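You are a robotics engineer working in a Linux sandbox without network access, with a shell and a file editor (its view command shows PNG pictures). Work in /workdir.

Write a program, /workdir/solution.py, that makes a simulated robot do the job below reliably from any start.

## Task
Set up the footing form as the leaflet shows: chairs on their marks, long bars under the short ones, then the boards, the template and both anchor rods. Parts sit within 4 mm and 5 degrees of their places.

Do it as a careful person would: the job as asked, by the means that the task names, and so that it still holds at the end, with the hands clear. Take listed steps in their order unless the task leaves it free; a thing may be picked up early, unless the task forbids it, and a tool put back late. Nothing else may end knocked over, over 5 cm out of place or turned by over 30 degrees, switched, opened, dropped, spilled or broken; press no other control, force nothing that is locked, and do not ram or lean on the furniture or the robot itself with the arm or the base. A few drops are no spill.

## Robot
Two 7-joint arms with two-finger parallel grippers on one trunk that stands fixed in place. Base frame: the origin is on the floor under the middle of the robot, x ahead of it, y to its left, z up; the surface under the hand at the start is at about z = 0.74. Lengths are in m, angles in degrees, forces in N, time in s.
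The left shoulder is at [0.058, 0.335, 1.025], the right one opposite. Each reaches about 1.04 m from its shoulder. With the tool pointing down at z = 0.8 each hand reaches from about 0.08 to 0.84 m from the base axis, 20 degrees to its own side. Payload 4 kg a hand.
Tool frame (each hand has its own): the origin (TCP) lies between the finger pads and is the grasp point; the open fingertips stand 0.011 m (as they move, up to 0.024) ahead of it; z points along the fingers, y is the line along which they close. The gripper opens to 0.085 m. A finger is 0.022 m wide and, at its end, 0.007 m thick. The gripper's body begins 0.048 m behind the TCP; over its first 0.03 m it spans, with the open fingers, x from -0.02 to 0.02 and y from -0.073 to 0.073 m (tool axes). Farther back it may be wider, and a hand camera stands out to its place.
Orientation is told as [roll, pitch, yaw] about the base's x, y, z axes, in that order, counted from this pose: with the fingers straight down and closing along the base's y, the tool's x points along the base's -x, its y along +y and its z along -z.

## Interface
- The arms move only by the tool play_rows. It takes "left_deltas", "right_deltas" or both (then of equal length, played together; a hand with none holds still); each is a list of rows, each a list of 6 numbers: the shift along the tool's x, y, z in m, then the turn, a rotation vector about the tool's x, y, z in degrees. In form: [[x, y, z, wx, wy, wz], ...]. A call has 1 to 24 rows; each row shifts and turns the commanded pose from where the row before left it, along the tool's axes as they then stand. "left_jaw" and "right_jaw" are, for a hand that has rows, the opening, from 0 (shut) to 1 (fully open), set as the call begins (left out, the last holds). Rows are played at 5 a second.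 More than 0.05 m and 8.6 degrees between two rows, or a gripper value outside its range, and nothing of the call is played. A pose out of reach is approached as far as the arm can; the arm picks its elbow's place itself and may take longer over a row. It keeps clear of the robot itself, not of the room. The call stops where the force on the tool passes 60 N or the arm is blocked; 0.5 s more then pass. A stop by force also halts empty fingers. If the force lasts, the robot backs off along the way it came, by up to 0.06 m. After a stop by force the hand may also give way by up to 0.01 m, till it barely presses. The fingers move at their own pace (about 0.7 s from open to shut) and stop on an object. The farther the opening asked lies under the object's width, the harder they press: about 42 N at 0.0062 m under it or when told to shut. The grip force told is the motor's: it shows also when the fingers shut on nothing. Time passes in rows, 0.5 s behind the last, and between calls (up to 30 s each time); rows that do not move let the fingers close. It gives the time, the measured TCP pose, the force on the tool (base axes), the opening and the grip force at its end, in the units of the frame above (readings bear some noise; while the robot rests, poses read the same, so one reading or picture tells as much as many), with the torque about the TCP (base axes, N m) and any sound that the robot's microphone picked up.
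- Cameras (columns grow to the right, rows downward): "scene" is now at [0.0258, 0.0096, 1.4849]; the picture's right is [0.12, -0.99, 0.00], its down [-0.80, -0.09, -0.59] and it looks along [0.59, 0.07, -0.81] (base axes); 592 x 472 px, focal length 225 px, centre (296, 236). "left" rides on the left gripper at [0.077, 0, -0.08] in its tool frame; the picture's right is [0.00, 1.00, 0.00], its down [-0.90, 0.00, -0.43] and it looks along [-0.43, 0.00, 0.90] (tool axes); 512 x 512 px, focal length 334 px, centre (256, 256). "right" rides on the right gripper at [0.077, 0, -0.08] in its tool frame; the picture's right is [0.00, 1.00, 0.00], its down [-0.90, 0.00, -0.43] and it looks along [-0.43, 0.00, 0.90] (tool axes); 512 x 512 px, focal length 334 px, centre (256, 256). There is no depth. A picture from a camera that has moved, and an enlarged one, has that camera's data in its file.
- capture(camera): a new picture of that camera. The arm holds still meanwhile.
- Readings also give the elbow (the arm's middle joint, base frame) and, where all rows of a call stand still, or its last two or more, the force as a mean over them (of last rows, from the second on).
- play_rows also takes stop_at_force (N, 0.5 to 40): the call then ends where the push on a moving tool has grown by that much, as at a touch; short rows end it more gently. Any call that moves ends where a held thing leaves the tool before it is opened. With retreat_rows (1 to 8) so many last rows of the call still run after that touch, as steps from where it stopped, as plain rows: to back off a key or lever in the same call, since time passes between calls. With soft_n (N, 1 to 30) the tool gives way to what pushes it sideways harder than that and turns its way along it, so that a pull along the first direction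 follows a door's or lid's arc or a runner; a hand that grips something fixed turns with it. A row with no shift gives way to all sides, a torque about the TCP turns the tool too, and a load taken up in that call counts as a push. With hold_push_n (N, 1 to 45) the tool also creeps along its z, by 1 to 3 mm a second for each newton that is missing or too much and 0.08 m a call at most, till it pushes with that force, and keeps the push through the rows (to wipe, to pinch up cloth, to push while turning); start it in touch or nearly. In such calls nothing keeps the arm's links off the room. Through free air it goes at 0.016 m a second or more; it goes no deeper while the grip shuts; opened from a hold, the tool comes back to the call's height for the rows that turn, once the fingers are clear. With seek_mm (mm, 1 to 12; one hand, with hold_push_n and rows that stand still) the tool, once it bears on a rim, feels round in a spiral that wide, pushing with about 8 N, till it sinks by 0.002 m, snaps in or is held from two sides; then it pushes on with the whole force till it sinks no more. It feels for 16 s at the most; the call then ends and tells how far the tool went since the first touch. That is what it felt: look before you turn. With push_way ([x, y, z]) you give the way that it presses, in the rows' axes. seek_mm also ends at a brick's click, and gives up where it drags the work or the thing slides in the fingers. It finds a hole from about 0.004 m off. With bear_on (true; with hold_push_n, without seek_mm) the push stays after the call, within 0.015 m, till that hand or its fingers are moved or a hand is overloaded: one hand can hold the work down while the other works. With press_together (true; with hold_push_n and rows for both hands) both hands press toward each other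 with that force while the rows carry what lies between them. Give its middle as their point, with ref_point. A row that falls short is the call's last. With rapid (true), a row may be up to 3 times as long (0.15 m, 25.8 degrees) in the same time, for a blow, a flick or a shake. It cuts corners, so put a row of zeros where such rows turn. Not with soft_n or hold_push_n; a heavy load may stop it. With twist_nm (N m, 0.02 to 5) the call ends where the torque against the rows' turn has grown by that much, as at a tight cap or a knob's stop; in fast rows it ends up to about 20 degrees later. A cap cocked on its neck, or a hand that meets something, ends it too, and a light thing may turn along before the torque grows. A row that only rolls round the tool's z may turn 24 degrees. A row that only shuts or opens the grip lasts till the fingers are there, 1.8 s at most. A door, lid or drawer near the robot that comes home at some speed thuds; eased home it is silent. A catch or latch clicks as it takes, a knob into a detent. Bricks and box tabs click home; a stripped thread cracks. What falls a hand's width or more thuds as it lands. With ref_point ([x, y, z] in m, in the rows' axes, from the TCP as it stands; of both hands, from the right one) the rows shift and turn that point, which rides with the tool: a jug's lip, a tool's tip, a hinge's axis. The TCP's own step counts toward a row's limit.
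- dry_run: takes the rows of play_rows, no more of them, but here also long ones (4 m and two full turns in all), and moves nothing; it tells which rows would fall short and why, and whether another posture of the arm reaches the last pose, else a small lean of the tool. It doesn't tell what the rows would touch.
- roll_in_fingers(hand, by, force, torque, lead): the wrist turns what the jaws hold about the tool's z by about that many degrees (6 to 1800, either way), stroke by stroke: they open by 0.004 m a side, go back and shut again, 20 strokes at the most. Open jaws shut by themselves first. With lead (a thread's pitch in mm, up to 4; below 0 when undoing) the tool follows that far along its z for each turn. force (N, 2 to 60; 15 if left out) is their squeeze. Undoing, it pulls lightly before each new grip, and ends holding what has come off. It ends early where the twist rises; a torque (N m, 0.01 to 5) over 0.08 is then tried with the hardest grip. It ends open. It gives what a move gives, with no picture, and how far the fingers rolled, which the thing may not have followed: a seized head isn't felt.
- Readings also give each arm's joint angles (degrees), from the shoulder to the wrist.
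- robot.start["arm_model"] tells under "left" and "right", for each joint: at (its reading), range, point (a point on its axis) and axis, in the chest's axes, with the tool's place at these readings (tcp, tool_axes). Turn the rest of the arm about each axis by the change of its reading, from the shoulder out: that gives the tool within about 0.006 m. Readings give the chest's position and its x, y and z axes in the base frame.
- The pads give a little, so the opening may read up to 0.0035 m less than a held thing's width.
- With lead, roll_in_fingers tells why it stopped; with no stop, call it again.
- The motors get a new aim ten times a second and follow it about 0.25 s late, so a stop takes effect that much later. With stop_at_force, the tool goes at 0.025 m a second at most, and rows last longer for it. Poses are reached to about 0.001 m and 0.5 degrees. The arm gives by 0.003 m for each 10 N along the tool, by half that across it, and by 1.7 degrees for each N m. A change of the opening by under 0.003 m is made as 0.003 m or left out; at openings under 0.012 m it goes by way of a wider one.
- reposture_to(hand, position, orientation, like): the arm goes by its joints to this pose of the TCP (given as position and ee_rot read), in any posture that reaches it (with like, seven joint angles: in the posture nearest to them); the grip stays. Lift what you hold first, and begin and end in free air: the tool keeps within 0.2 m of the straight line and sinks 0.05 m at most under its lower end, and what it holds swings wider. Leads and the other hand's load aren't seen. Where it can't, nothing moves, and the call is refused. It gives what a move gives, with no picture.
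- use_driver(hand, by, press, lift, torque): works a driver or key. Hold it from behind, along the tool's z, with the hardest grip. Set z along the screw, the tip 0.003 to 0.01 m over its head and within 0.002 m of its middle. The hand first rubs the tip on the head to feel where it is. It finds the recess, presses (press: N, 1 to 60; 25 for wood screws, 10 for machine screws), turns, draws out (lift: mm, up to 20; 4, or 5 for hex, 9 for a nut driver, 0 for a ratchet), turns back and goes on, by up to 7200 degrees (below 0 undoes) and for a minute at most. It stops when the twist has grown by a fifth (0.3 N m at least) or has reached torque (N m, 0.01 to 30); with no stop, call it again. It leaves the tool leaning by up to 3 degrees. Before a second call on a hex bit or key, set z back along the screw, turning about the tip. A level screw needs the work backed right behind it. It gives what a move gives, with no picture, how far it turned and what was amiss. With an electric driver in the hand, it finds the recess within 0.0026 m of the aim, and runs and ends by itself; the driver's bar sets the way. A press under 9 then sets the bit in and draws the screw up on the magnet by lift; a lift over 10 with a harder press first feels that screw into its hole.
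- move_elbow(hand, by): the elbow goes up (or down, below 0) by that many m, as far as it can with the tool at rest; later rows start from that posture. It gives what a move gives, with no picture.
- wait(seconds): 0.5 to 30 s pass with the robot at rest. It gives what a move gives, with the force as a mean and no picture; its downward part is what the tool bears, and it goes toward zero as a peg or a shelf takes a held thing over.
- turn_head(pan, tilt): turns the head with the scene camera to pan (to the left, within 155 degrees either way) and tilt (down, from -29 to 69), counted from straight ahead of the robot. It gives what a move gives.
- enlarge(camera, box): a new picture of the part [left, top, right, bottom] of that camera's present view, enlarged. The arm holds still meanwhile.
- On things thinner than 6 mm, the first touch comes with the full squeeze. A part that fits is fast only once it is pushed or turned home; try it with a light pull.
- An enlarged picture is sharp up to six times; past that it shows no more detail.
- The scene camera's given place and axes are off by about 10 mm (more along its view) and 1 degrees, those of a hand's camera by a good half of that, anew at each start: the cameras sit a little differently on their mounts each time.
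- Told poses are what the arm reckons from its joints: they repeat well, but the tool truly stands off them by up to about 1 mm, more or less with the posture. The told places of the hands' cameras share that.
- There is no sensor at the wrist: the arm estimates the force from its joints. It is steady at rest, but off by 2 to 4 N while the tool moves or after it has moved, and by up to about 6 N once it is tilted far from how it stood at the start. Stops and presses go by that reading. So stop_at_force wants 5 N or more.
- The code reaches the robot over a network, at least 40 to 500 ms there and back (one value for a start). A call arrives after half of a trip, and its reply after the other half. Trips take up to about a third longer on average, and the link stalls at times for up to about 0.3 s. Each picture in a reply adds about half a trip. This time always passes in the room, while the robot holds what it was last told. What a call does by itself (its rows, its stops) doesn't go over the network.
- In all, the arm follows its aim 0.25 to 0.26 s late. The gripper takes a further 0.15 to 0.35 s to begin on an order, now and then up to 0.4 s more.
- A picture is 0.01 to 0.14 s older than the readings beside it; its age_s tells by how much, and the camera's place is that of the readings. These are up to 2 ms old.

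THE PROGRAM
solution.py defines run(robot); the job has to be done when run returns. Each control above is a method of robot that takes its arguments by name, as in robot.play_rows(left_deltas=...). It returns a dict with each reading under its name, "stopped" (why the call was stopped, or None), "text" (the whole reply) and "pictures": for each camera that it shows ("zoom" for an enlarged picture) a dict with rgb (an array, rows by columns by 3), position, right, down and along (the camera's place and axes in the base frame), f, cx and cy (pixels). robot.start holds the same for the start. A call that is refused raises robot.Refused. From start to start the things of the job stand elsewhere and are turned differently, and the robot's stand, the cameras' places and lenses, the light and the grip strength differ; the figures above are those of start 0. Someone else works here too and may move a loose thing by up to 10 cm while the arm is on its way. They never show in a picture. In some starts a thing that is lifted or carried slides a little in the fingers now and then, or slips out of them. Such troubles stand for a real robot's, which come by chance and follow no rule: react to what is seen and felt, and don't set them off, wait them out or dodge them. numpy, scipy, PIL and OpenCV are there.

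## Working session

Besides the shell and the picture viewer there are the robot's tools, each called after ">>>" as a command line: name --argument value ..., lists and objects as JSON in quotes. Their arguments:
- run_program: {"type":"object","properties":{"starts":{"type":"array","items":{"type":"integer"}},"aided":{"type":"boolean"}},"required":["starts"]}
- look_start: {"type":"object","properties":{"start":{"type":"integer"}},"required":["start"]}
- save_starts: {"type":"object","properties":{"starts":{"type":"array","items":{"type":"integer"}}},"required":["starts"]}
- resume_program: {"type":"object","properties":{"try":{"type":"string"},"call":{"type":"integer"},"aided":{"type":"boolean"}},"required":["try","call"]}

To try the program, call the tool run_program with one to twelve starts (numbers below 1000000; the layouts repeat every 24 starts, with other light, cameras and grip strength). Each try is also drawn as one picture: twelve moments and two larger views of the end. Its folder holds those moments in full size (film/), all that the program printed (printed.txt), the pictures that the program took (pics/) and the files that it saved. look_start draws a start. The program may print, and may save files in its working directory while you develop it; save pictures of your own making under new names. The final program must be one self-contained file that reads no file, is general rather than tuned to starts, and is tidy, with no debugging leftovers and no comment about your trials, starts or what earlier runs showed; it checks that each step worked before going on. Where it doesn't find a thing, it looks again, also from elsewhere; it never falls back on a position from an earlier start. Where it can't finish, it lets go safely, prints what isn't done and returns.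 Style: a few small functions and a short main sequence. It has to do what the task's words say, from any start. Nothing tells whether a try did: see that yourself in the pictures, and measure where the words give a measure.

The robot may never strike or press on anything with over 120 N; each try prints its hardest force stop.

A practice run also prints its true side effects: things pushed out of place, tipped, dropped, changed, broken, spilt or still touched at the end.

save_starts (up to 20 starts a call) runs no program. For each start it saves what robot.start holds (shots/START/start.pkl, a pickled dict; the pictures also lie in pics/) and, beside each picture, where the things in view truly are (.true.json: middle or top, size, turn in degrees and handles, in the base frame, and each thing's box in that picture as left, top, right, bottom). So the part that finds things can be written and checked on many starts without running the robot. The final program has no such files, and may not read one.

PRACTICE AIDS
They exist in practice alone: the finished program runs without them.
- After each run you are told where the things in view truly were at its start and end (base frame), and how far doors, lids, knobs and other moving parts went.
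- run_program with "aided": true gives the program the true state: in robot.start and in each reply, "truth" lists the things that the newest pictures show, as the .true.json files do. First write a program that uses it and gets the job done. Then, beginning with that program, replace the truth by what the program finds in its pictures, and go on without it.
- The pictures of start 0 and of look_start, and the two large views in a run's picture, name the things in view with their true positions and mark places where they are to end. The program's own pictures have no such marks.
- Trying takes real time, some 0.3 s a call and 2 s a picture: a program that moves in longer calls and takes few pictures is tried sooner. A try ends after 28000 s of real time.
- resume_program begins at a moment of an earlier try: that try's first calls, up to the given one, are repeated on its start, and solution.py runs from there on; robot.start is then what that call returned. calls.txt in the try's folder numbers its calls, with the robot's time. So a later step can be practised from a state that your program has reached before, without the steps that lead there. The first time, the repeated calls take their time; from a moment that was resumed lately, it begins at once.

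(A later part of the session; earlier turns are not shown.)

>>> run_program --starts '[116,107,111,113,102,101,103,105,108,112,115,118]' --aided true

```text
start 116: the program ran to its end; ended at 1063 s after 598 calls; force stops 0; side effects: none; picture: runs/022_start116/film.png
truly, at the start (base frame, m): casting board middle [0.654, -0.011, 0.753], turned 5.0 degrees; bar chair middle [0.603, -0.508, 0.77], turned -141.0 degrees; bar chair middle [0.793, -0.553, 0.77], turned -104.0 degrees; bar chair middle [0.584, -0.44, 0.77], turned -11.0 degrees; bar chair middle [0.513, -0.47, 0.77], turned -164.0 degrees; long rebar middle [0.575, -0.241, 0.759], turned 7.0 degrees; long rebar middle [0.586, -0.325, 0.759], turned 7.0 degrees; short rebar middle [0.862, -0.427, 0.746], turned 120.0 degrees; short rebar middle [0.591, -0.366, 0.759], turned 7.0 degrees; short form board middle [0.665, 0.201, 0.792], turned -1.0 degrees; short form board middle [0.614, 0.286, 0.792], turned 3.0 degrees; long form board middle [0.661, 0.342, 0.784], turned 1.0 degrees; long form board middle [0.629, 0.38, 0.784], turned 0.0 degrees; anchor template middle [0.636, 0.503, 0.749], turned 154.0 degrees; anchor rod middle [0.911, -0.227, 0.753], turned 40.0 degrees; anchor rod middle [0.667, -0.496, 0.753], turned -147.0 degrees
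truly, at the end (base frame, m): casting board middle [0.654, -0.011, 0.753], turned 5.0 degrees; bar chair middle [0.583, -0.066, 0.782], turned -85.0 degrees; bar chair middle [0.724, 0.045, 0.782], turned -85.0 degrees; bar chair middle [0.732, -0.054, 0.782], turned 5.0 degrees; bar chair middle [0.574, 0.034, 0.782], turned -177.0 degrees; long rebar middle [0.651, 0.04, 0.788], turned 4.0 degrees; long rebar middle [0.659, -0.061, 0.788], turned 5.0 degrees; short rebar middle [0.578, -0.017, 0.801], turned -85.0 degrees; short rebar middle [0.729, -0.004, 0.801], turned 95.0 degrees; short form board middle [0.789, 0.0, 0.804], turned -85.0 degrees; short form board middle [0.518, -0.022, 0.804], turned -85.0 degrees; long form board middle [0.645, 0.099, 0.796], turned 5.0 degrees; long form board middle [0.662, -0.121, 0.796], turned 5.0 degrees; anchor template middle [0.654, -0.01, 0.85], turned -176.0 degrees; anchor rod middle [0.619, -0.012, 0.837], turned 177.0 degrees; anchor rod middle [0.689, -0.007, 0.837], turned 150.0 degrees
The form is set up.
15 [(np.float64(1.8), 'rod'), (np.float64(1.7), 'chair')]
filled 15 setbacks 0 real 1137s cpu 93s

start 107: the program ran to its end; ended at 1122 s after 665 calls; force stops 0; side effects: none; picture: runs/022_start107/film.png
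truly, at the start (base frame, m): casting board middle [0.642, 0.109, 0.753], turned -93.0 degrees; bar chair middle [0.515, -0.359, 0.77], turned -87.0 degrees; bar chair middle [0.68, -0.415, 0.77], turned -178.0 degrees; bar chair middle [0.639, -0.349, 0.77], turned -36.0 degrees; bar chair middle [0.854, -0.305, 0.77], turned 173.0 degrees; long rebar middle [0.574, -0.127, 0.759], turned 4.0 degrees; long rebar middle [0.461, -0.324, 0.746], turned -85.0 degrees; short rebar middle [0.577, -0.169, 0.759], turned 4.0 degrees; short rebar middle [0.584, -0.253, 0.759], turned 4.0 degrees; short form board middle [0.62, 0.335, 0.792], turned 1.0 degrees; short form board middle [0.635, 0.381, 0.792], turned 2.0 degrees; long form board middle [0.655, 0.434, 0.784], turned -3.0 degrees; long form board middle [0.64, 0.48, 0.784], turned 0.0 degrees; anchor template middle [0.674, 0.553, 0.749], turned 7.0 degrees; anchor rod middle [0.547, -0.417, 0.753], turned 171.0 degrees; anchor rod middle [0.742, -0.363, 0.753], turned 10.0 degrees
truly, at the end (base frame, m): casting board middle [0.642, 0.109, 0.753], turned -93.0 degrees; bar chair middle [0.588, 0.037, 0.782], turned -93.0 degrees; bar chair middle [0.688, 0.032, 0.782], turned 177.0 degrees; bar chair middle [0.696, 0.182, 0.782], turned -3.0 degrees; bar chair middle [0.597, 0.187, 0.782], turned -93.0 degrees; long rebar middle [0.592, 0.113, 0.788], turned 87.0 degrees; long rebar middle [0.693, 0.106, 0.788], turned -93.0 degrees; short rebar middle [0.646, 0.184, 0.801], turned -3.0 degrees; short rebar middle [0.638, 0.035, 0.801], turned -3.0 degrees; short form board middle [0.635, -0.027, 0.804], turned -3.0 degrees; short form board middle [0.649, 0.246, 0.804], turned -3.0 degrees; long form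 board middle [0.753, 0.104, 0.796], turned -93.0 degrees; long form board middle [0.531, 0.115, 0.796], turned -93.0 degrees; anchor template middle [0.642, 0.11, 0.85], turned -93.0 degrees; anchor rod middle [0.645, 0.144, 0.837], turned -163.0 degrees; anchor rod middle [0.641, 0.075, 0.837], turned 58.0 degrees
Looking again: the short bar did not come up
The form is set up.
15 [(np.float64(1.4), 'rod'), (np.float64(1.3), 'long bar')]
filled 15 setbacks 1 real 1337s cpu 99s

start 111: the program ran to its end; ended at 2502 s after 1200 calls; force stops 0; side effects: none; picture: runs/022_start111/film.png
truly, at the start (base frame, m): casting board middle [0.667, 0.104, 0.753], turned -86.0 degrees; bar chair middle [0.637, -0.337, 0.77], turned -27.0 degrees; bar chair middle [0.549, -0.36, 0.77], turned 87.0 degrees; bar chair middle [0.635, -0.452, 0.77], turned -146.0 degrees; bar chair middle [0.748, -0.349, 0.77], turned 79.0 degrees; long rebar middle [0.456, -0.215, 0.746], turned -88.0 degrees; long rebar middle [0.694, -0.401, 0.746], turned 93.0 degrees; short rebar middle [0.569, -0.184, 0.759], turned -3.0 degrees; short rebar middle [0.565, -0.267, 0.759], turned -3.0 degrees; short form board middle [0.645, 0.34, 0.792], turned -2.0 degrees; short form board middle [0.64, 0.38, 0.792], turned 0.0 degrees; long form board middle [0.745, 0.431, 0.784], turned 2.0 degrees; long form board middle [0.704, 0.485, 0.784], turned 4.0 degrees; anchor template middle [0.691, 0.662, 0.749], turned 37.0 degrees; anchor rod middle [0.812, -0.254, 0.753], turned 91.0 degrees; anchor rod middle [0.822, -0.199, 0.753], turned 57.0 degrees
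truly, at the end (base frame, m): casting board middle [0.667, 0.104, 0.753], turned -86.0 degrees; bar chair middle [0.623, 0.026, 0.782], turned 4.0 degrees; bar chair middle [0.596, 0.162, 0.782], turned 94.0 degrees; bar chair middle [0.711, 0.183, 0.782], turned -86.0 degrees; bar chair middle [0.722, 0.033, 0.782], turned 94.0 degrees; long rebar middle [0.456, -0.215, 0.746], turned -88.0 degrees; long rebar middle [0.694, -0.401, 0.746], turned 93.0 degrees; short rebar middle [0.569, -0.184, 0.759], turned -3.0 degrees; short rebar middle [0.565, -0.267, 0.759], turned -3.0 degrees; short form board middle [0.645, 0.34, 0.792], turned -2.0 degrees; short form board middle [0.64, 0.38, 0.792], turned 0.0 degrees; long form board middle [0.745, 0.431, 0.784], turned 2.0 degrees; long form board middle [0.704, 0.485, 0.784], turned 4.0 degrees; anchor template middle [0.691, 0.662, 0.749], turned 37.0 degrees; anchor rod middle [0.812, -0.254, 0.753], turned 91.0 degrees; anchor rod middle [0.822, -0.199, 0.753], turned 57.0 degrees
Looking again: the chair is not where it should be
Looking again: not all parts are to be seen
Looking again: no chair is to be seen
Looking again: no chair is to be seen
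Looking again: no chair is to be seen
Looking again: no chair is to be seen
Looking again: no chair is to be seen
Looking again: no chair is to be seen
Looking again: no chair is to be seen
Looking again: no chair is to be seen
Looking again: no chair is to be seen
Looking again: no chair is to be seen
Looking again: the chair does not come to sit
Looking again: no chair is to be seen
Looking again: no chair is to be seen
Looking again: no chair is to be seen
Looking again: no chair is to be seen
Looking again: no chair is to be seen
Looking again: no chair is to be seen
Looking again: no chair is to be seen
Not in place: 2 x long board, 2 x short board, 1 x template, 1 x chair, 2 x long bar, 2 x short bar, 2 x rod
4 [(np.float64(21.6), 'chair'), (np.float64(1.8), 'chair')]
filled 3 setbacks 20 real 2296s cpu 284s

start 113: the program ran to its end; ended at 1076 s after 726 calls; force stops 0; side effects: none; picture: runs/022_start113/film.png
truly, at the start (base frame, m): casting board middle [0.658, 0.097, 0.753], turned -91.0 degrees; bar chair middle [0.851, -0.342, 0.77], turned -17.0 degrees; bar chair middle [0.484, -0.366, 0.77], turned -95.0 degrees; bar chair middle [0.65, -0.343, 0.77], turned -13.0 degrees; bar chair middle [0.733, -0.381, 0.77], turned 134.0 degrees; long rebar middle [0.585, -0.132, 0.759], turned 0.0 degrees; long rebar middle [0.585, -0.216, 0.759], turned 0.0 degrees; short rebar middle [0.585, -0.174, 0.759], turned 0.0 degrees; short rebar middle [0.62, -0.442, 0.746], turned 6.0 degrees; short form board middle [0.683, 0.327, 0.792], turned 7.0 degrees; short form board middle [0.64, 0.38, 0.792], turned 0.0 degrees; long form board middle [0.622, 0.433, 0.784], turned 2.0 degrees; long form board middle [0.624, 0.489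, 0.784], turned -1.0 degrees; anchor template middle [0.639, 0.588, 0.749], turned -7.0 degrees; anchor rod middle [0.83, -0.238, 0.753], turned -174.0 degrees; anchor rod middle [0.759, -0.279, 0.753], turned 91.0 degrees
truly, at the end (base frame, m): casting board middle [0.658, 0.097, 0.753], turned -91.0 degrees; bar chair middle [0.706, 0.021, 0.782], turned -2.0 degrees; bar chair middle [0.711, 0.17, 0.782], turned -2.0 degrees; bar chair middle [0.604, 0.023, 0.782], turned -2.0 degrees; bar chair middle [0.609, 0.174, 0.782], turned 178.0 degrees; long rebar middle [0.607, 0.098, 0.788], turned 88.0 degrees; long rebar middle [0.708, 0.095, 0.788], turned -92.0 degrees; short rebar middle [0.662, 0.171, 0.801], turned -2.0 degrees; short rebar middle [0.657, 0.021, 0.801], turned -1.0 degrees; short form board middle [0.655, -0.04, 0.804], turned -1.0 degrees; short form board middle [0.662, 0.233, 0.804], turned -1.0 degrees; long form board middle [0.547, 0.099, 0.796], turned -92.0 degrees; long form board middle [0.769, 0.095, 0.796], turned -91.0 degrees; anchor template middle [0.658, 0.097, 0.85], turned -91.0 degrees; anchor rod middle [0.659, 0.131, 0.837], turned 8.0 degrees; anchor rod middle [0.657, 0.061, 0.837], turned -25.0 degrees
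Looking again: the chair is not where it should be
The form is set up.
15 [(np.float64(2.0), 'short bar'), (np.float64(1.8), 'chair')]
filled 15 setbacks 1 real 1143s cpu 103s

start 102: the program did not end by itself; ended at 164 s after 78 calls; force stops 0; side effects: none; picture: runs/022_start102/film.png
truly, at the start (base frame, m): casting board middle [0.624, 0.113, 0.753], turned -88.0 degrees; bar chair middle [0.55, -0.386, 0.77], turned 159.0 degrees; bar chair middle [0.465, -0.252, 0.77], turned -169.0 degrees; bar chair middle [0.927, -0.235, 0.77], turned -91.0 degrees; bar chair middle [0.65, -0.356, 0.77], turned 48.0 degrees; long rebar middle [0.607, -0.152, 0.759], turned -9.0 degrees; long rebar middle [0.709, -0.446, 0.746], turned -163.0 degrees; short rebar middle [0.601, -0.193, 0.759], turned -9.0 degrees; short rebar middle [0.588, -0.276, 0.759], turned -9.0 degrees; short form board middle [0.64, 0.33, 0.792], turned 0.0 degrees; short form board middle [0.606, 0.377, 0.792], turned 1.0 degrees; long form board middle [0.627, 0.437, 0.784], turned -1.0 degrees; long form board middle [0.64, 0.48, 0.784], turned 0.0 degrees; anchor template middle [0.781, 0.607, 0.749], turned 32.0 degrees; anchor rod middle [0.819, -0.212, 0.753], turned -179.0 degrees; anchor rod middle [0.705, -0.274, 0.753], turned 165.0 degrees
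truly, at the end (base frame, m): casting board middle [0.624, 0.113, 0.753], turned -88.0 degrees; bar chair middle [0.55, -0.386, 0.77], turned 159.0 degrees; bar chair middle [0.465, -0.252, 0.77], turned -169.0 degrees; bar chair middle [0.927, -0.235, 0.77], turned -91.0 degrees; bar chair middle [0.65, -0.356, 0.77], turned 48.0 degrees; long rebar middle [0.607, -0.152, 0.759], turned -9.0 degrees; long rebar middle [0.709, -0.446, 0.746], turned -163.0 degrees; short rebar middle [0.601, -0.193, 0.759], turned -9.0 degrees; short rebar middle [0.588, -0.276, 0.759], turned -9.0 degrees; short form board middle [0.64, 0.33, 0.792], turned 0.0 degrees; short form board middle [0.606, 0.377, 0.792], turned 1.0 degrees; long form board middle [0.627, 0.437, 0.784], turned -1.0 degrees; long form board middle [0.64, 0.48, 0.784], turned 0.0 degrees; anchor template middle [0.781, 0.607, 0.749], turned 32.0 degrees; anchor rod middle [0.819, -0.212, 0.753], turned -179.0 degrees; anchor rod middle [0.705, -0.274, 0.753], turned 165.0 degrees

start 101: the program ran to its end; ended at 1078 s after 687 calls; force stops 0; side effects: none; picture: runs/022_start101/film.png
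truly, at the start (base frame, m): casting board middle [0.615, -0.005, 0.753], turned -88.0 degrees; bar chair middle [0.502, -0.502, 0.77], turned -148.0 degrees; bar chair middle [0.749, -0.53, 0.77], turned -137.0 degrees; bar chair middle [0.632, -0.514, 0.77], turned -46.0 degrees; bar chair middle [0.758, -0.429, 0.77], turned -84.0 degrees; long rebar middle [0.553, -0.251, 0.759], turned 2.0 degrees; long rebar middle [0.556, -0.334, 0.759], turned 2.0 degrees; short rebar middle [0.555, -0.293, 0.759], turned 2.0 degrees; short rebar middle [0.558, -0.376, 0.759], turned 2.0 degrees; short form board middle [0.59, 0.236, 0.792], turned 1.0 degrees; short form board middle [0.64, 0.28, 0.792], turned 0.0 degrees; long form board middle [0.669, 0.33, 0.784], turned 5.0 degrees; long form board middle [0.754, 0.412, 0.784], turned 6.0 degrees; anchor template middle [0.681, 0.56, 0.749], turned 170.0 degrees; anchor rod middle [0.675, -0.425, 0.753], turned -156.0 degrees; anchor rod middle [0.563, -0.449, 0.753], turned 135.0 degrees
truly, at the end (base frame, m): casting board middle [0.615, -0.005, 0.753], turned -88.0 degrees; bar chair middle [0.562, 0.068, 0.782], turned -88.0 degrees; bar chair middle [0.662, 0.073, 0.782], turned -88.0 degrees; bar chair middle [0.567, -0.081, 0.782], turned 2.0 degrees; bar chair middle [0.667, -0.077, 0.782], turned -88.0 degrees; long rebar middle [0.565, -0.006, 0.788], turned 92.0 degrees; long rebar middle [0.665, -0.002, 0.788], turned 92.0 degrees; short rebar middle [0.618, -0.08, 0.801], turned 3.0 degrees; short rebar middle [0.612, 0.07, 0.801], turned 3.0 degrees; short form board middle [0.62, -0.141, 0.804], turned 2.0 degrees; short form board middle [0.608, 0.131, 0.804], turned 2.0 degrees; long form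 board middle [0.725, 0.0, 0.796], turned -88.0 degrees; long form board middle [0.504, -0.009, 0.796], turned -88.0 degrees; anchor template middle [0.614, -0.005, 0.85], turned 93.0 degrees; anchor rod middle [0.616, -0.04, 0.837], turned -142.0 degrees; anchor rod middle [0.612, 0.031, 0.837], turned 41.0 degrees
Looking again: the chair is not where it should be
The form is set up.
15 [(np.float64(2.3), 'chair'), (np.float64(2.0), 'short board')]
filled 15 setbacks 1 real 1325s cpu 100s

start 103: the program ran to its end; ended at 1386 s after 700 calls; force stops 0; side effects: none; picture: runs/022_start103/film.png
truly, at the start (base frame, m): casting board middle [0.64, 0.1, 0.753], turned -90.0 degrees; bar chair middle [0.692, -0.132, 0.77], turned 83.0 degrees; bar chair middle [0.752, -0.409, 0.77], turned -110.0 degrees; bar chair middle [0.764, -0.331, 0.77], turned -94.0 degrees; bar chair middle [0.869, -0.259, 0.77], turned -98.0 degrees; long rebar middle [0.443, -0.184, 0.746], turned -87.0 degrees; long rebar middle [0.579, -0.223, 0.759], turned 3.0 degrees; short rebar middle [0.576, -0.181, 0.759], turned 3.0 degrees; short rebar middle [0.581, -0.265, 0.759], turned 3.0 degrees; short form board middle [0.644, 0.324, 0.792], turned -5.0 degrees; short form board middle [0.715, 0.39, 0.792], turned 1.0 degrees; long form board middle [0.666, 0.433, 0.784], turned -1.0 degrees; long form board middle [0.635, 0.486, 0.784], turned -3.0 degrees; anchor template middle [0.666, 0.574, 0.749], turned -11.0 degrees; anchor rod middle [0.663, -0.395, 0.753], turned 35.0 degrees; anchor rod middle [0.598, -0.416, 0.753], turned 112.0 degrees
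truly, at the end (base frame, m): casting board middle [0.64, 0.1, 0.753], turned -90.0 degrees; bar chair middle [0.691, 0.175, 0.782], turned 90.0 degrees; bar chair middle [0.589, 0.176, 0.782], turned -90.0 degrees; bar chair middle [0.69, 0.025, 0.782], turned -90.0 degrees; bar chair middle [0.589, 0.026, 0.782], turned -90.0 degrees; long rebar middle [0.59, 0.101, 0.788], turned -90.0 degrees; long rebar middle [0.69, 0.1, 0.788], turned -90.0 degrees; short rebar middle [0.641, 0.175, 0.801], turned -1.0 degrees; short rebar middle [0.641, 0.026, 0.801], turned 0.0 degrees; short form board middle [0.64, 0.236, 0.804], turned 0.0 degrees; short form board middle [0.64, -0.037, 0.804], turned 0.0 degrees; long form board middle [0.752, 0.1, 0.796], turned -90.0 degrees; long form board middle [0.529, 0.099, 0.796], turned -90.0 degrees; anchor template middle [0.641, 0.1, 0.85], turned -90.0 degrees; anchor rod middle [0.641, 0.065, 0.837], turned 155.0 degrees; anchor rod middle [0.641, 0.136, 0.837], turned 167.0 degrees
Looking again: the left arm did not get there
The form is set up.
15 [(np.float64(1.6), 'short bar'), (np.float64(1.5), 'chair')]
filled 15 setbacks 1 real 1550s cpu 114s

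start 105: the program ran to its end; ended at 1141 s after 819 calls; force stops 0; side effects: none; picture: runs/022_start105/film.png
truly, at the start (base frame, m): casting board middle [0.612, -0.084, 0.753], turned -89.0 degrees; bar chair middle [0.751, -0.52, 0.77], turned -59.0 degrees; bar chair middle [0.587, -0.534, 0.77], turned -81.0 degrees; bar chair middle [0.655, -0.629, 0.77], turned -56.0 degrees; bar chair middle [0.673, -0.556, 0.77], turned 119.0 degrees; long rebar middle [0.562, -0.327, 0.759], turned 8.0 degrees; long rebar middle [0.574, -0.41, 0.759], turned 8.0 degrees; short rebar middle [0.568, -0.369, 0.759], turned 8.0 degrees; short rebar middle [0.579, -0.452, 0.759], turned 8.0 degrees; short form board middle [0.637, 0.139, 0.792], turned -2.0 degrees; short form board middle [0.64, 0.18, 0.792], turned 0.0 degrees; long form board middle [0.701, 0.222, 0.784], turned -3.0 degrees; long form board middle [0.652, 0.305, 0.784], turned -3.0 degrees; anchor template middle [0.716, 0.449, 0.749], turned 19.0 degrees; anchor rod middle [0.833, -0.178, 0.753], turned 15.0 degrees; anchor rod middle [0.508, -0.599, 0.753], turned 18.0 degrees
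truly, at the end (base frame, m): casting board middle [0.612, -0.084, 0.753], turned -89.0 degrees; bar chair middle [0.561, -0.009, 0.782], turned 0.0 degrees; bar chair middle [0.662, -0.158, 0.782], turned -90.0 degrees; bar chair middle [0.659, -0.007, 0.782], turned 1.0 degrees; bar chair middle [0.563, -0.159, 0.782], turned -179.0 degrees; long rebar middle [0.562, -0.085, 0.788], turned 91.0 degrees; long rebar middle [0.661, -0.083, 0.788], turned 91.0 degrees; short rebar middle [0.614, -0.158, 0.801], turned 1.0 degrees; short rebar middle [0.612, -0.008, 0.801], turned 1.0 degrees; short form board middle [0.614, -0.22, 0.804], turned 1.0 degrees; short form board middle [0.612, 0.053, 0.805], turned 1.0 degrees; long form board middle [0.724, -0.082, 0.797], turned -89.0 degrees; long form board middle [0.502, -0.085, 0.797], turned -89.0 degrees; anchor template middle [0.613, -0.084, 0.85], turned -89.0 degrees; anchor rod middle [0.614, -0.12, 0.837], turned -149.0 degrees; anchor rod middle [0.613, -0.049, 0.837], turned -135.0 degrees
Looking again: the left arm did not get there
Looking again: the left arm did not get there
The form is set up.
15 [(np.float64(3.0), 'chair'), (np.float64(2.1), 'rod')]
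filled 15 setbacks 2 real 1278s cpu 163s

start 108: the program ran to its end; ended at 1239 s after 735 calls; force stops 0; side effects: none; picture: runs/022_start108/film.png
truly, at the start (base frame, m): casting board middle [0.621, 0.111, 0.753], turned -89.0 degrees; bar chair middle [0.457, -0.315, 0.77], turned -75.0 degrees; bar chair middle [0.484, -0.404, 0.77], turned -16.0 degrees; bar chair middle [0.696, -0.432, 0.77], turned 78.0 degrees; bar chair middle [0.701, -0.34, 0.77], turned 162.0 degrees; long rebar middle [0.579, -0.133, 0.759], turned 10.0 degrees; long rebar middle [0.593, -0.216, 0.759], turned 10.0 degrees; short rebar middle [0.87, -0.146, 0.746], turned 58.0 degrees; short rebar middle [0.6, -0.258, 0.759], turned 10.0 degrees; short form board middle [0.636, 0.336, 0.792], turned 0.0 degrees; short form board middle [0.649, 0.386, 0.792], turned 5.0 degrees; long form board middle [0.726, 0.438, 0.784], turned 0.0 degrees; long form board middle [0.646, 0.482, 0.784], turned 2.0 degrees; anchor template middle [0.777, 0.563, 0.749], turned -177.0 degrees; anchor rod middle [0.637, -0.453, 0.754], turned -51.0 degrees; anchor rod middle [0.564, -0.391, 0.753], turned 71.0 degrees
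truly, at the end (base frame, m): casting board middle [0.621, 0.111, 0.753], turned -89.0 degrees; bar chair middle [0.671, 0.186, 0.782], turned 0.0 degrees; bar chair middle [0.572, 0.036, 0.782], turned 0.0 degrees; bar chair middle [0.57, 0.185, 0.782], turned 91.0 degrees; bar chair middle [0.671, 0.037, 0.782], turned -179.0 degrees; long rebar middle [0.57, 0.11, 0.788], turned 91.0 degrees; long rebar middle [0.672, 0.111, 0.788], turned 90.0 degrees; short rebar middle [0.622, 0.185, 0.801], turned 0.0 degrees; short rebar middle [0.623, 0.037, 0.801], turned 0.0 degrees; short form board middle [0.62, 0.246, 0.804], turned 0.0 degrees; short form board middle [0.622, -0.027, 0.804], turned 0.0 degrees; long form board middle [0.732, 0.111, 0.796], turned -90.0 degrees; long form board middle [0.51, 0.109, 0.796], turned 90.0 degrees; anchor template middle [0.621, 0.11, 0.85], turned 91.0 degrees; anchor rod middle [0.62, 0.145, 0.837], turned 79.0 degrees; anchor rod middle [0.621, 0.075, 0.837], turned -21.0 degrees
Looking again: the left arm did not get there
The form is set up.
15 [(np.float64(2.1), 'short bar'), (np.float64(1.7), 'short board')]
filled 15 setbacks 1 real 1451s cpu 119s

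start 112: the program ran to its end; ended at 1010 s after 586 calls; force stops 0; side effects: none; picture: runs/022_start112/film.png
truly, at the start (base frame, m): casting board middle [0.636, 0.053, 0.753], turned -86.0 degrees; bar chair middle [0.764, -0.484, 0.77], turned -164.0 degrees; bar chair middle [0.911, -0.405, 0.77], turned 17.0 degrees; bar chair middle [0.551, -0.432, 0.77], turned -166.0 degrees; bar chair middle [0.63, -0.467, 0.77], turned 148.0 degrees; long rebar middle [0.567, -0.188, 0.759], turned -7.0 degrees; long rebar middle [0.557, -0.272, 0.759], turned -7.0 degrees; short rebar middle [0.675, -0.391, 0.746], turned -10.0 degrees; short rebar middle [0.552, -0.313, 0.759], turned -7.0 degrees; short form board middle [0.632, 0.289, 0.792], turned -3.0 degrees; short form board middle [0.629, 0.333, 0.792], turned -1.0 degrees; long form board middle [0.756, 0.376, 0.784], turned 2.0 degrees; long form board middle [0.64, 0.43, 0.784], turned 0.0 degrees; anchor template middle [0.678, 0.589, 0.749], turned 34.0 degrees; anchor rod middle [0.82, -0.387, 0.753], turned -116.0 degrees; anchor rod middle [0.833, -0.45, 0.753], turned 96.0 degrees
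truly, at the end (base frame, m): casting board middle [0.636, 0.053, 0.753], turned -86.0 degrees; bar chair middle [0.68, 0.131, 0.782], turned -176.0 degrees; bar chair middle [0.581, 0.125, 0.782], turned 4.0 degrees; bar chair middle [0.592, -0.024, 0.782], turned -176.0 degrees; bar chair middle [0.69, -0.018, 0.782], turned -176.0 degrees; long rebar middle [0.587, 0.051, 0.788], turned 94.0 degrees; long rebar middle [0.685, 0.057, 0.788], turned -86.0 degrees; short rebar middle [0.641, -0.02, 0.801], turned 4.0 degrees; short rebar middle [0.631, 0.128, 0.801], turned 4.0 degrees; short form board middle [0.645, -0.083, 0.804], turned 4.0 degrees; short form board middle [0.626, 0.189, 0.804], turned 4.0 degrees; long form board middle [0.745, 0.061, 0.796], turned -86.0 degrees; long form board middle [0.525, 0.045, 0.797], turned -86.0 degrees; anchor template middle [0.636, 0.054, 0.85], turned -86.0 degrees; anchor rod middle [0.638, 0.019, 0.837], turned -175.0 degrees; anchor rod middle [0.633, 0.089, 0.837], turned -7.0 degrees
The form is set up.
15 [(np.float64(1.8), 'short bar'), (np.float64(1.8), 'long board')]
filled 15 setbacks 0 real 1208s cpu 82s

start 115: the program ran to its end; ended at 1518 s after 827 calls; force stops 0; side effects: none; picture: runs/022_start115/film.png
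truly, at the start (base frame, m): casting board middle [0.646, 0.096, 0.753], turned -91.0 degrees; bar chair middle [0.501, -0.446, 0.77], turned -141.0 degrees; bar chair middle [0.698, -0.452, 0.77], turned -172.0 degrees; bar chair middle [0.765, -0.321, 0.77], turned -117.0 degrees; bar chair middle [0.919, -0.298, 0.77], turned 152.0 degrees; long rebar middle [0.571, -0.158, 0.759], turned 5.0 degrees; long rebar middle [0.578, -0.242, 0.759], turned 5.0 degrees; short rebar middle [0.575, -0.2, 0.759], turned 5.0 degrees; short rebar middle [0.582, -0.284, 0.759], turned 5.0 degrees; short form board middle [0.645, 0.332, 0.792], turned 1.0 degrees; short form board middle [0.659, 0.373, 0.792], turned 0.0 degrees; long form board middle [0.659, 0.429, 0.784], turned -4.0 degrees; long form board middle [0.64, 0.48, 0.784], turned 0.0 degrees; anchor template middle [0.756, 0.591, 0.749], turned 156.0 degrees; anchor rod middle [0.857, -0.151, 0.753], turned -76.0 degrees; anchor rod middle [0.629, -0.436, 0.753], turned -127.0 degrees
truly, at the end (base frame, m): casting board middle [0.646, 0.096, 0.753], turned -91.0 degrees; bar chair middle [0.597, 0.173, 0.782], turned 178.0 degrees; bar chair middle [0.697, 0.17, 0.782], turned 178.0 degrees; bar chair middle [0.693, 0.02, 0.782], turned -91.0 degrees; bar chair middle [0.595, 0.021, 0.782], turned 179.0 degrees; long rebar middle [0.595, 0.098, 0.788], turned 89.0 degrees; long rebar middle [0.695, 0.095, 0.788], turned 89.0 degrees; short rebar middle [0.649, 0.17, 0.801], turned -2.0 degrees; short rebar middle [0.644, 0.021, 0.801], turned -1.0 degrees; short form board middle [0.65, 0.232, 0.804], turned -1.0 degrees; short form board middle [0.644, -0.04, 0.804], turned -1.0 degrees; long form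 board middle [0.757, 0.093, 0.796], turned -91.0 degrees; long form board middle [0.535, 0.099, 0.796], turned -91.0 degrees; anchor template middle [0.647, 0.096, 0.85], turned 89.0 degrees; anchor rod middle [0.646, 0.061, 0.837], turned 82.0 degrees; anchor rod middle [0.648, 0.132, 0.837], turned -2.0 degrees
Looking again: the left arm did not get there
Looking again: the left arm did not get there
Looking again: the rod did not come up
The form is set up.
15 [(np.float64(1.6), 'short bar'), (np.float64(1.6), 'rod')]
filled 15 setbacks 3 real 1669s cpu 172s

start 118: the program ran to its end; ended at 1139 s after 636 calls; force stops 0; side effects: none; picture: runs/022_start118/film.png
truly, at the start (base frame, m): casting board middle [0.648, 0.046, 0.753], turned 0.0 degrees; bar chair middle [0.593, -0.458, 0.77], turned -70.0 degrees; bar chair middle [0.801, -0.215, 0.77], turned 73.0 degrees; bar chair middle [0.513, -0.431, 0.77], turned -50.0 degrees; bar chair middle [0.844, -0.435, 0.77], turned -53.0 degrees; long rebar middle [0.58, -0.173, 0.759], turned -3.0 degrees; long rebar middle [0.576, -0.257, 0.759], turned -3.0 degrees; short rebar middle [0.438, -0.168, 0.746], turned 89.0 degrees; short rebar middle [0.574, -0.299, 0.759], turned -3.0 degrees; short form board middle [0.606, 0.272, 0.792], turned -3.0 degrees; short form board middle [0.652, 0.326, 0.792], turned 1.0 degrees; long form board middle [0.651, 0.376, 0.784], turned -2.0 degrees; long form board middle [0.643, 0.434, 0.784], turned -5.0 degrees; anchor template middle [0.625, 0.595, 0.749], turned -171.0 degrees; anchor rod middle [0.703, -0.433, 0.753], turned -2.0 degrees; anchor rod middle [0.778, -0.286, 0.753], turned 5.0 degrees
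truly, at the end (base frame, m): casting board middle [0.648, 0.046, 0.753], turned 0.0 degrees; bar chair middle [0.723, -0.004, 0.782], turned -90.0 degrees; bar chair middle [0.724, 0.097, 0.782], turned 90.0 degrees; bar chair middle [0.573, 0.096, 0.782], turned 0.0 degrees; bar chair middle [0.575, -0.004, 0.782], turned -90.0 degrees; long rebar middle [0.649, -0.003, 0.788], turned 0.0 degrees; long rebar middle [0.649, 0.095, 0.788], turned 0.0 degrees; short rebar middle [0.724, 0.045, 0.801], turned 90.0 degrees; short rebar middle [0.574, 0.046, 0.801], turned 91.0 degrees; short form board middle [0.784, 0.045, 0.804], turned -90.0 degrees; short form board middle [0.512, 0.046, 0.804], turned -90.0 degrees; long form board middle [0.648, 0.156, 0.796], turned 0.0 degrees; long form board middle [0.647, -0.065, 0.796], turned 0.0 degrees; anchor template middle [0.648, 0.046, 0.85], turned 180.0 degrees; anchor rod middle [0.613, 0.047, 0.837], turned -162.0 degrees; anchor rod middle [0.684, 0.047, 0.837], turned -164.0 degrees
Looking again: the short bar is not where it should be
The form is set up.
15 [(np.float64(2.2), 'chair'), (np.float64(1.6), 'rod')]
filled 15 setbacks 1 real 1206s cpu 93s
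```

```bash
cd /workdir; ls runs/022_start102; cat runs/022_start102/log.txt | tail; cat runs/022_start102/printed.txt | tail; tail -5 runs/022_start102/calls.txt | cut -c1-300; echo; head -60 runs/022_start111/log.txt | cut -c1-230
```

```text
calls.txt
data0.pkl
film
film.png
log.txt
pics
printed.txt
solution.py
74 159.8 s play_rows
75 161.1 s play_rows
76 161.6 s enlarge
77 162.5 s enlarge
78 163.3 s enlarge

[148s c78] stock 15 4 [] 93 91 88 92 97 95 94 92 92 100 98 97 84 94 89
[148s c78] FILL chair [0.722 0.033 0.752]
[155s c82]   look chair [ 0.3 -0.7 -0.1] dy-0.8 s0.98/112 95/23 0/5 92/13 87/119 86/13 93/101 94/131 #1
[155s c83]  plan chair [ 0.748 -0.35   0.74 ] r 0.1 g[-4. 46.] [c0.0 lean25 tw-13 L0.561 o45] [c0.0 lean25 tw-31 L0.642 o45]
[160s c86]   look chair [ 0.2 -0.7 -0.1] dy-1.2 s0.85/122 0/3 0/0 0/0 100/24 0/0 91/72 92/98 #2
[160s c87]  plan chair [ 0.748 -0.35   0.74 ] r 0.1 g[-4. 46.] [c0.0 lean25 tw-13 L0.561 o45] [c0.0 lean25 tw-31 L0.642 o45]
[185s c99]   track chair [-0.8  0.1 -1.4] dy-0.5 s0.85/213 fits 1 inhand [-0.8  0.5 -0.1] [ 0.   0.5 -0.1] open 0.0268 #3
[191s c101]    sink to -2: at -0.2 off [0.4 0.2] ang 0.1 [0.4 0.7 3.4] 
[191s c101]   let go at [0.7221 0.0328 0.7518] F [0.4 0.7 3.4]
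[202s c109]   inspect chair [-0.5 -0.5  0. ] dy-0.9 s0.96/347 off [-0.   0.1  0. ] [ 0.  -0.  -0.2] others  #4
[202s c109] FILL chair [0.713 0.182 0.752]
[210s c113]   look chair [ 0.3  0.1 -0.1] dy-0.1 s0.93/124 78/142 100/12 100/116 #5
[210s c114]  plan chair [ 0.635 -0.452  0.74 ] r 1.0 g[-5. 45.] [c0.2 lean45 tw-65 L0.458 o45] [c0.1 lean45 tw-46 L0.663 o45]
[219s c117]   look chair [ 0.6 -0.4 -0.1] dy-0.8 s0.95/96 0/0 0/0 100/49 #6
[219s c118]  plan chair [ 0.635 -0.452  0.74 ] r 1.0 g[-5. 45.] [c0.2 lean45 tw-65 L0.460 o45] [c0.1 lean45 tw-46 L0.663 o45]
[243s c130]   track chair [ 1.2 -0.6 -0.6] dy-0.4 s0.82/64 fits 1 inhand [1.4 0.9 1.2] [0.  0.1 0.1] open 0.0272 #7
[246s c133]   track chair [ 1.4 -0.4 -1.1] dy-0.4 s0.81/65 fits 1 inhand [1.2 0.9 1.2] [-0.  0.  0.] open 0.0272 #8
[252s c135]    sink to -2: at -0.1 off [0.4 0.2] ang 0.1 [-0.4 -1.9  4.2] 
[252s c135]   let go at [0.713  0.1824 0.7519] F [-0.4 -1.9  4.2]
[265s c143]   inspect chair [ 1.7 -0.9 -0. ] dy-0.5 s0.92/288 off [-0.1 -0.  -0. ] [-0.  0.  0.] others 96 #9
[265s c143] FILL chair [0.622 0.027 0.752]
[274s c147]   look chair [ 0.7 -1.6 -0. ] dy-1.3 s0.97/136 100/17 80/118 99/173 96/83 100/116 100/31 #10
[274s c148]  plan chair [ 0.638 -0.339  0.74 ] r 0.0 g[-2. 46.] [c0.0 lean15 tw-32 L0.512 o45] [c0.0 lean15 tw-33 L0.604 o45]
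[279s c151]   look chair [ 0.4 -0.6 -0. ] dy-1.5 s0.97/150 0/0 71/66 99/103 100/47 100/102 0/0 #11
[279s c152]  plan chair [ 0.638 -0.338  0.74 ] r 0.0 g[-2. 46.] [c0.0 lean15 tw-32 L0.512 o45] [c0.0 lean15 tw-33 L0.604 o45]
[305s c164]   track chair [0.1 0.7 0.9] dy0.0 s0.86/133 fits 1 inhand [ 0.3 -0.3 -1.1] [-0.1  0.5  0.2] open 0.0268 #12
[311s c166]    sink to -2: at 1.2 off [1.3 0.1] ang 0.4 [-1.3 -0.5  6.3] 
[311s c166]   let go at [0.6234 0.0266 0.7531] F [-1.3 -0.5  6.3]
[322s c173]   inspect chair [-1.   0.7  0. ] dy-0.8 s0.85/334 off [ 0.1 -0.1  0. ] [ 0.  -0.  -0.1] others 99 86 #13
[322s c173] FILL chair [0.613 0.176 0.752]
[330s c177]   look chair [ 0.8 -0.2 -0. ] dy-1.4 s0.98/134 73/122 92/42 99/77 86/84 #14
[330s c178]  plan chair [ 0.55 -0.36  0.74] r 1.2 g[-2. 46.] [c0.1 lean15 tw-2 L0.415 o45] [c1.1 lean15 tw-44 L0.697 o45]
[335s c181]   look chair [ 1.1 -0.2 -0. ] dy-1.3 s0.95/145 67/71 100/39 97/62 0/0 #15
[335s c182]  plan chair [ 0.55 -0.36  0.74] r 1.2 g[-2. 46.] [c0.1 lean15 tw-2 L0.415 o45] [c1.1 lean15 tw-44 L0.697 o45]
[361s c194]   track chair [1.  0.6 1.4] dy-0.6 s0.90/141 fits 2 inhand [-3.5 -1.  10.4] [-0.  12.2  0.2] open 0.0268 #16
[364s c197]   track chair [ 1.1  1.  -0.3] dy-0.6 s0.80/266 fits 2 inhand [-3.6 -1.2 10.7] [-0.  12.5  0.4] open 0.0268 #17
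[371s c199]    sink to -17: at 0.4 off [-14.7 -13.2] ang 0.1 [-1.  -1.1  1.1] stop
[371s c199]   let go at [0.598  0.163  0.7524] F [-1.  -1.1  1.1]
[382s c206] SETBACK in recheck the chair is not where it should be ['casting board [-0.5 -0.4 -1.2] dy-0.6 s0.96/668', 'chair [16.8  1.7 -1.2] dy4.3 s0.22/287'] #18
[514s c267] stock 14 4 ['chair'] 93 91 88 92 97 100 98 97 84 94 89 0 0 0
[514s c267] SETBACK in look_round not all parts are to be seen ['casting board [-0.5 -0.4 -1.2] dy-0.6 s0.96/668', 'chair [13.5 11.4 -0.1] dy-2.8 s0.11/442'] #19
[620s c316] stock 14 4 ['chair'] 93 91 88 92 97 100 98 97 84 94 89 0 0 0
[620s c316] FILL chair [0.613 0.176 0.752]
[620s c316] SETBACK in fill no chair is to be seen ['casting board [-0.5 -0.4 -1.2] dy-0.6 s0.96/668', 'chair [20.   5.7 -7.8] dy-0.8 s0.27/231'] #20
[747s c373] stock 14 4 ['chair'] 93 91 88 92 97 100 98 97 84 94 89 0 0 0
[747s c373] FILL chair [0.613 0.176 0.752]
[747s c373] SETBACK in fill no chair is to be seen ['casting board [-0.5 -0.4 -1.2] dy-0.6 s0.96/668', 'chair [22.3  9.2 -1.8] dy-1.0 s0.13/401'] #21
[888s c431] stock 14 4 ['chair'] 93 91 88 92 97 100 98 97 84 94 89 0 0 0
[888s c431] FILL chair [0.613 0.176 0.752]
[888s c431] SETBACK in fill no chair is to be seen ['casting board [-0.5 -0.4 -1.2] dy-0.6 s0.96/668', 'chair [ 8.4  6.2 -7.4] dy1.9 s0.14/87'] #22
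[972s c477] stock 14 4 ['chair'] 93 91 88 92 97 100 98 97 84 94 89 0 0 0
[972s c477] FILL chair [0.613 0.176 0.752]
[972s c477] SETBACK in fill no chair is to be seen ['casting board [-0.5 -0.4 -1.2] dy-0.6 s0.96/668', 'chair [19.3  5.3 -0.8] dy-1.5 s0.23/377'] #23
[1117s c536] stock 14 4 ['chair'] 93 91 88 92 97 100 98 97 84 94 89 0 0 0
[1117s c536] FILL chair [0.613 0.176 0.752]
[1117s c536] SETBACK in fill no chair is to be seen ['casting board [-0.5 -0.4 -1.2] dy-0.6 s0.96/668', 'chair [13.7 10.9 -1. ] dy-3.1 s0.12/438'] #24
[1202s c579] stock 14 4 ['chair'] 93 91 88 92 97 100 98 97 84 94 89 0 0 0
[1202s c579] FILL chair [0.613 0.176 0.752]
[1202s c579] SETBACK in fill no chair is to be seen ['casting board [-0.5 -0.4 -1.2] dy-0.6 s0.96/668', 'chair [18.9  5.8 -8.2] dy-1.5 s0.26/257'] #25
[1337s c639] stock 14 4 ['chair'] 93 91 88 92 97 100 98 97 84 94 89 0 0 0
```

```bash
cd /workdir && for s in 107 113 101 103 105 108 115 118; do echo "== $s"; grep -E -B2 -A1 "SETBACK" runs/022_start$s/log.txt | cut -c1-260; done; grep -c "NOT DOWN" runs/022_*/log.txt; grep "not filled" runs/022_*/log.txt | grep -v rod | head -20
```

```text
== 107
[520s c318]  plan short bar [ 0.584 -0.254  0.759] r 2.3 g[-1. 22.] [c1.2 lean18 tw-11 L0.462 o25] [c0.0 lean15 tw-40 L0.631 o31]
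[532s c323]    play failed right stopped in row 3 (right hand): the held thing left the tool; the commanded pose is now the [0.0002 0.0017] [ 21.2  40.9   8.  103.9  18.7  23.9 -27.1] [-0.5 -0.6 -0.9]
[532s c323] SETBACK in pick_up the short bar did not come up ['bar rest [ 0.58  -0.191  0.751] y94 s0.80', 'rod [-0.6  0.2  0. ] dy-3.4 s0.97/39'] #36
[646s c384] stock 15 4 [] 88 83 92 85 94 94 90 0 0 0 0 0 0 0 93
== 113
[286s c173]   look chair [ 0.3 -1.6  0. ] dy-0.7 s0.97/137 100/25 76/150 94/67 100/72 93/131 #13
[286s c174]  plan chair [ 0.65  -0.345  0.74 ] r 0.0 g[-2. 46.] [c0.0 lean15 tw-15 L0.516 o45] [c0.0 lean15 tw-40 L0.594 o45]
[288s c176] SETBACK in recheck the chair is not where it should be ['rod block [ 0.76  -0.197  0.76 ] y89 s0.00', 'chair [ 0.3 -1.6  0. ] dy-0.7 s0.00/153'] #14
[375s c236] stock 15 4 [] 89 96 97 89 97 97 95 97 94 91 88 0 0 0 82
== 101
[249s c166]   inspect chair [ 2.4 -1.6  0. ] dy0.6 s0.90/286 off [-0.1  0.   0. ] [ 0.   0.  -0.2] others 96 91 #13
[249s c166] FILL chair [0.562 0.067 0.752]
[256s c170] SETBACK in recheck the chair is not where it should be ['bar rest [ 0.554 -0.318  0.751] y92 s0.54', 'chair [ 1.4 -2.8  0. ] dy1.9 s0.00/143'] #14
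[350s c226] stock 15 4 [] 87 83 80 84 93 97 82 81 82 83 85 0 0 0 91
== 103
[1085s c559]    play failed left stopped in row 5 (left hand): the held thing left the tool; the commanded pose is now the  [0.0011 0.    ] [ 25.9  68.  -76.3  48.7  48.   50.5  22.1] [-0.9  0.  -1.5]
[1085s c559]    SOUND ['heard: thud']
[1085s c559] SETBACK in insert the left arm did not get there ['rod [1.3 0.4 0.1] dy-1.8 s0.74/130', 'rod [ 1.3 -0.5  0.1] dy-1.1 s0.80/120'] #66
[1216s c622] stock 15 4 [] 0 0 0 0 0 0 0 0 0 0 0 0 0 0 76
== 105
[637s c490]  plan long board [0.703 0.223 0.74 ] l 1.8 g[-6. 86.] [c0.1 lean45 tw11 L0.433 o37] [c1.0 lean45 tw-73 L0.692 o37]
[648s c498]    play failed left stopped in row 1 (left hand): the held thing left the tool; the commanded pose is now the  [0.1316 0.0017] [ 34.3  42.6  31.3 110.3  33.5 -16.2 -52.4] [ 2.1 -1.   1.6]
[648s c498] SETBACK in insert the left arm did not get there ['long board [-0.5  0.5  0.1] dy-0.1 s0.94/154', 'long board [2.  0.6 0.1] dy0.6 s1.00/112'] #61
[743s c552] stock 15 3 [] 98 100 0 0 0 0 0 0 0 0 0 0 0 0 98
--
[826s c601]    play failed left stopped in row 3 (left hand): the held thing left the tool; the commanded pose is now the  [0.0008 0.0057] [-18.5  36.1 -36.6  78.7  26.6  58.1 -18.4] [ 2.5 -0.3  0.3]
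[826s c601]    SOUND ['heard: thud']
[826s c601] SETBACK in insert the left arm did not get there ['long board [-0.4  0.7  0. ] dy-0.2 s0.84/92', 'template [-0.6  0.9  0.1] dy0.7 s1.00/122'] #69
[925s c665] stock 15 3 [] 100 0 0 0 0 0 0 0 0 0 0 0 0 0 99
== 108
[790s c491]    play failed left stopped in row 3 (left hand): the held thing left the tool; the commanded pose is now the  [0.0015 0.0039] [-33.7  36.7 -31.   75.2  19.1  58.2  -0.4] [ 0.4 -1.7  0.4]
[790s c491]    SOUND ['heard: thud']
[790s c491] SETBACK in insert the left arm did not get there ['long board [0.3 1.  0.1] dy0.4 s0.86/102', 'template [-0.7  1.7  0.1] dy0.8 s0.97/173'] #58
[932s c563] stock 15 4 [] 0 0 0 0 0 0 0 0 0 0 0 0 0 96 93
== 115
[830s c479]  plan template [0.756 0.592 0.74 ] l 0.6 g[-5. 28.] [c0.1 lean25 tw-52 L0.653 o56] [c0.4 lean25 tw-82 L0.614 o56]
[844s c487]    play failed left stopped in row 1 (left hand): the held thing left the tool; the commanded pose is now the  [0.1    0.0025] [-47.3  72.6 -57.3  52.7  41.9  55.1  33.6] [ 2.4  0.  -3. ]
[844s c487] SETBACK in insert the left arm did not get there ['template [0.5 0.6 0.1] dy0.3 s1.00/139', 'template [0.5 0.6 0.1] dy0.3 s1.00/139'] #57
[959s c549] stock 15 4 [] 89 0 0 0 0 0 0 0 0 0 0 0 0 0 99
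--
[1042s c596]    play failed left stopped in row 17 (left hand): the held thing left the tool; the commanded pose is now the [0.153  0.7226] [-11.4  53.3 -59.6  66.5   8.5  60.2 -67.4] [ 2.  -0.5 -4.1]
[1042s c596]    SOUND ['heard: thud']
[1042s c596] SETBACK in insert the left arm did not get there ['rod [0.5 1.1 0.1] dy-1.4 s0.85/73', 'rod [ 0.2  0.5 -0.7] dy-1.9 s0.87/132'] #64
[1166s c657] stock 15 4 [] 89 0 0 0 0 0 0 0 0 0 0 0 0 0 86
--
[1272s c705]  plan rod [ 0.66  -0.142  0.756] r 25.1 g[ 2. 34.] [c8.1 lean21 tw72 L0.549 o15] [c9.0 lean21 tw-49 L0.576 o21]
[1284s c710]    play failed right stopped in row 2 (right hand): the held thing left the tool; the commanded pose is now the [0.0008 0.0017] [  2.5  46.4 -10.3  83.3 -14.6  38.   82.2] [ 3.4 -1.3  0.6]
[1284s c710] SETBACK in pick_up the rod did not come up ['rod block [ 0.76  -0.195  0.76 ] y90 s0.95', 'rod [0.6 0.2 0.1] dy-17.9 s0.91/144'] #73
[1365s c761] stock 15 4 [] 0 0 0 0 0 0 0 0 0 0 0 0 0 0 90
== 118
[1038s c577]    sink to -2: at -0.5 off [-0.1  0.9] ang 0.0 [-1.7 -0.6  2.7] 
[1038s c577]   let go at [0.6129 0.0471 0.8594] F [-1.7 -0.6  2.7]
[1050s c584] SETBACK in recheck the short bar is not where it should be ['casting board [ 0.3 -0.5 -1.1] dy-0.2 s0.98/295', 'short bar [ 0.4  0.6 -0.3] dy-0.5 s0.38/132'] #71
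[1132s c631] stock 15 4 [] 0 0 0 0 0 0 0 0 0 0 0 0 0 0 0
runs/022_start101/log.txt:0
runs/022_start102/log.txt:0
runs/022_start103/log.txt:0
runs/022_start105/log.txt:1
runs/022_start107/log.txt:1
runs/022_start108/log.txt:0
runs/022_start111/log.txt:0
runs/022_start112/log.txt:0
runs/022_start113/log.txt:0
runs/022_start115/log.txt:0
runs/022_start116/log.txt:0
runs/022_start118/log.txt:0
runs/022_start101/log.txt:[642s c416] not filled short board
runs/022_start101/log.txt:[690s c439] not filled short board
runs/022_start103/log.txt:[692s c361] not filled short board
runs/022_start103/log.txt:[758s c387] not filled short board
runs/022_start105/log.txt:[260s c180] not filled chair
runs/022_start105/log.txt:[512s c386] not filled short board
runs/022_start105/log.txt:[546s c411] not filled short board
runs/022_start108/log.txt:[313s c195] not filled chair
runs/022_start108/log.txt:[621s c378] not filled short board
runs/022_start108/log.txt:[984s c584] not filled long board
runs/022_start112/log.txt:[589s c345] not filled short board
runs/022_start113/log.txt:[641s c420] not filled short board
runs/022_start113/log.txt:[686s c446] not filled short board
runs/022_start113/log.txt:[783s c518] not filled short board
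runs/022_start115/log.txt:[615s c348] not filled short board
runs/022_start116/log.txt:[642s c352] not filled short board
runs/022_start118/log.txt:[658s c362] not filled short board
```

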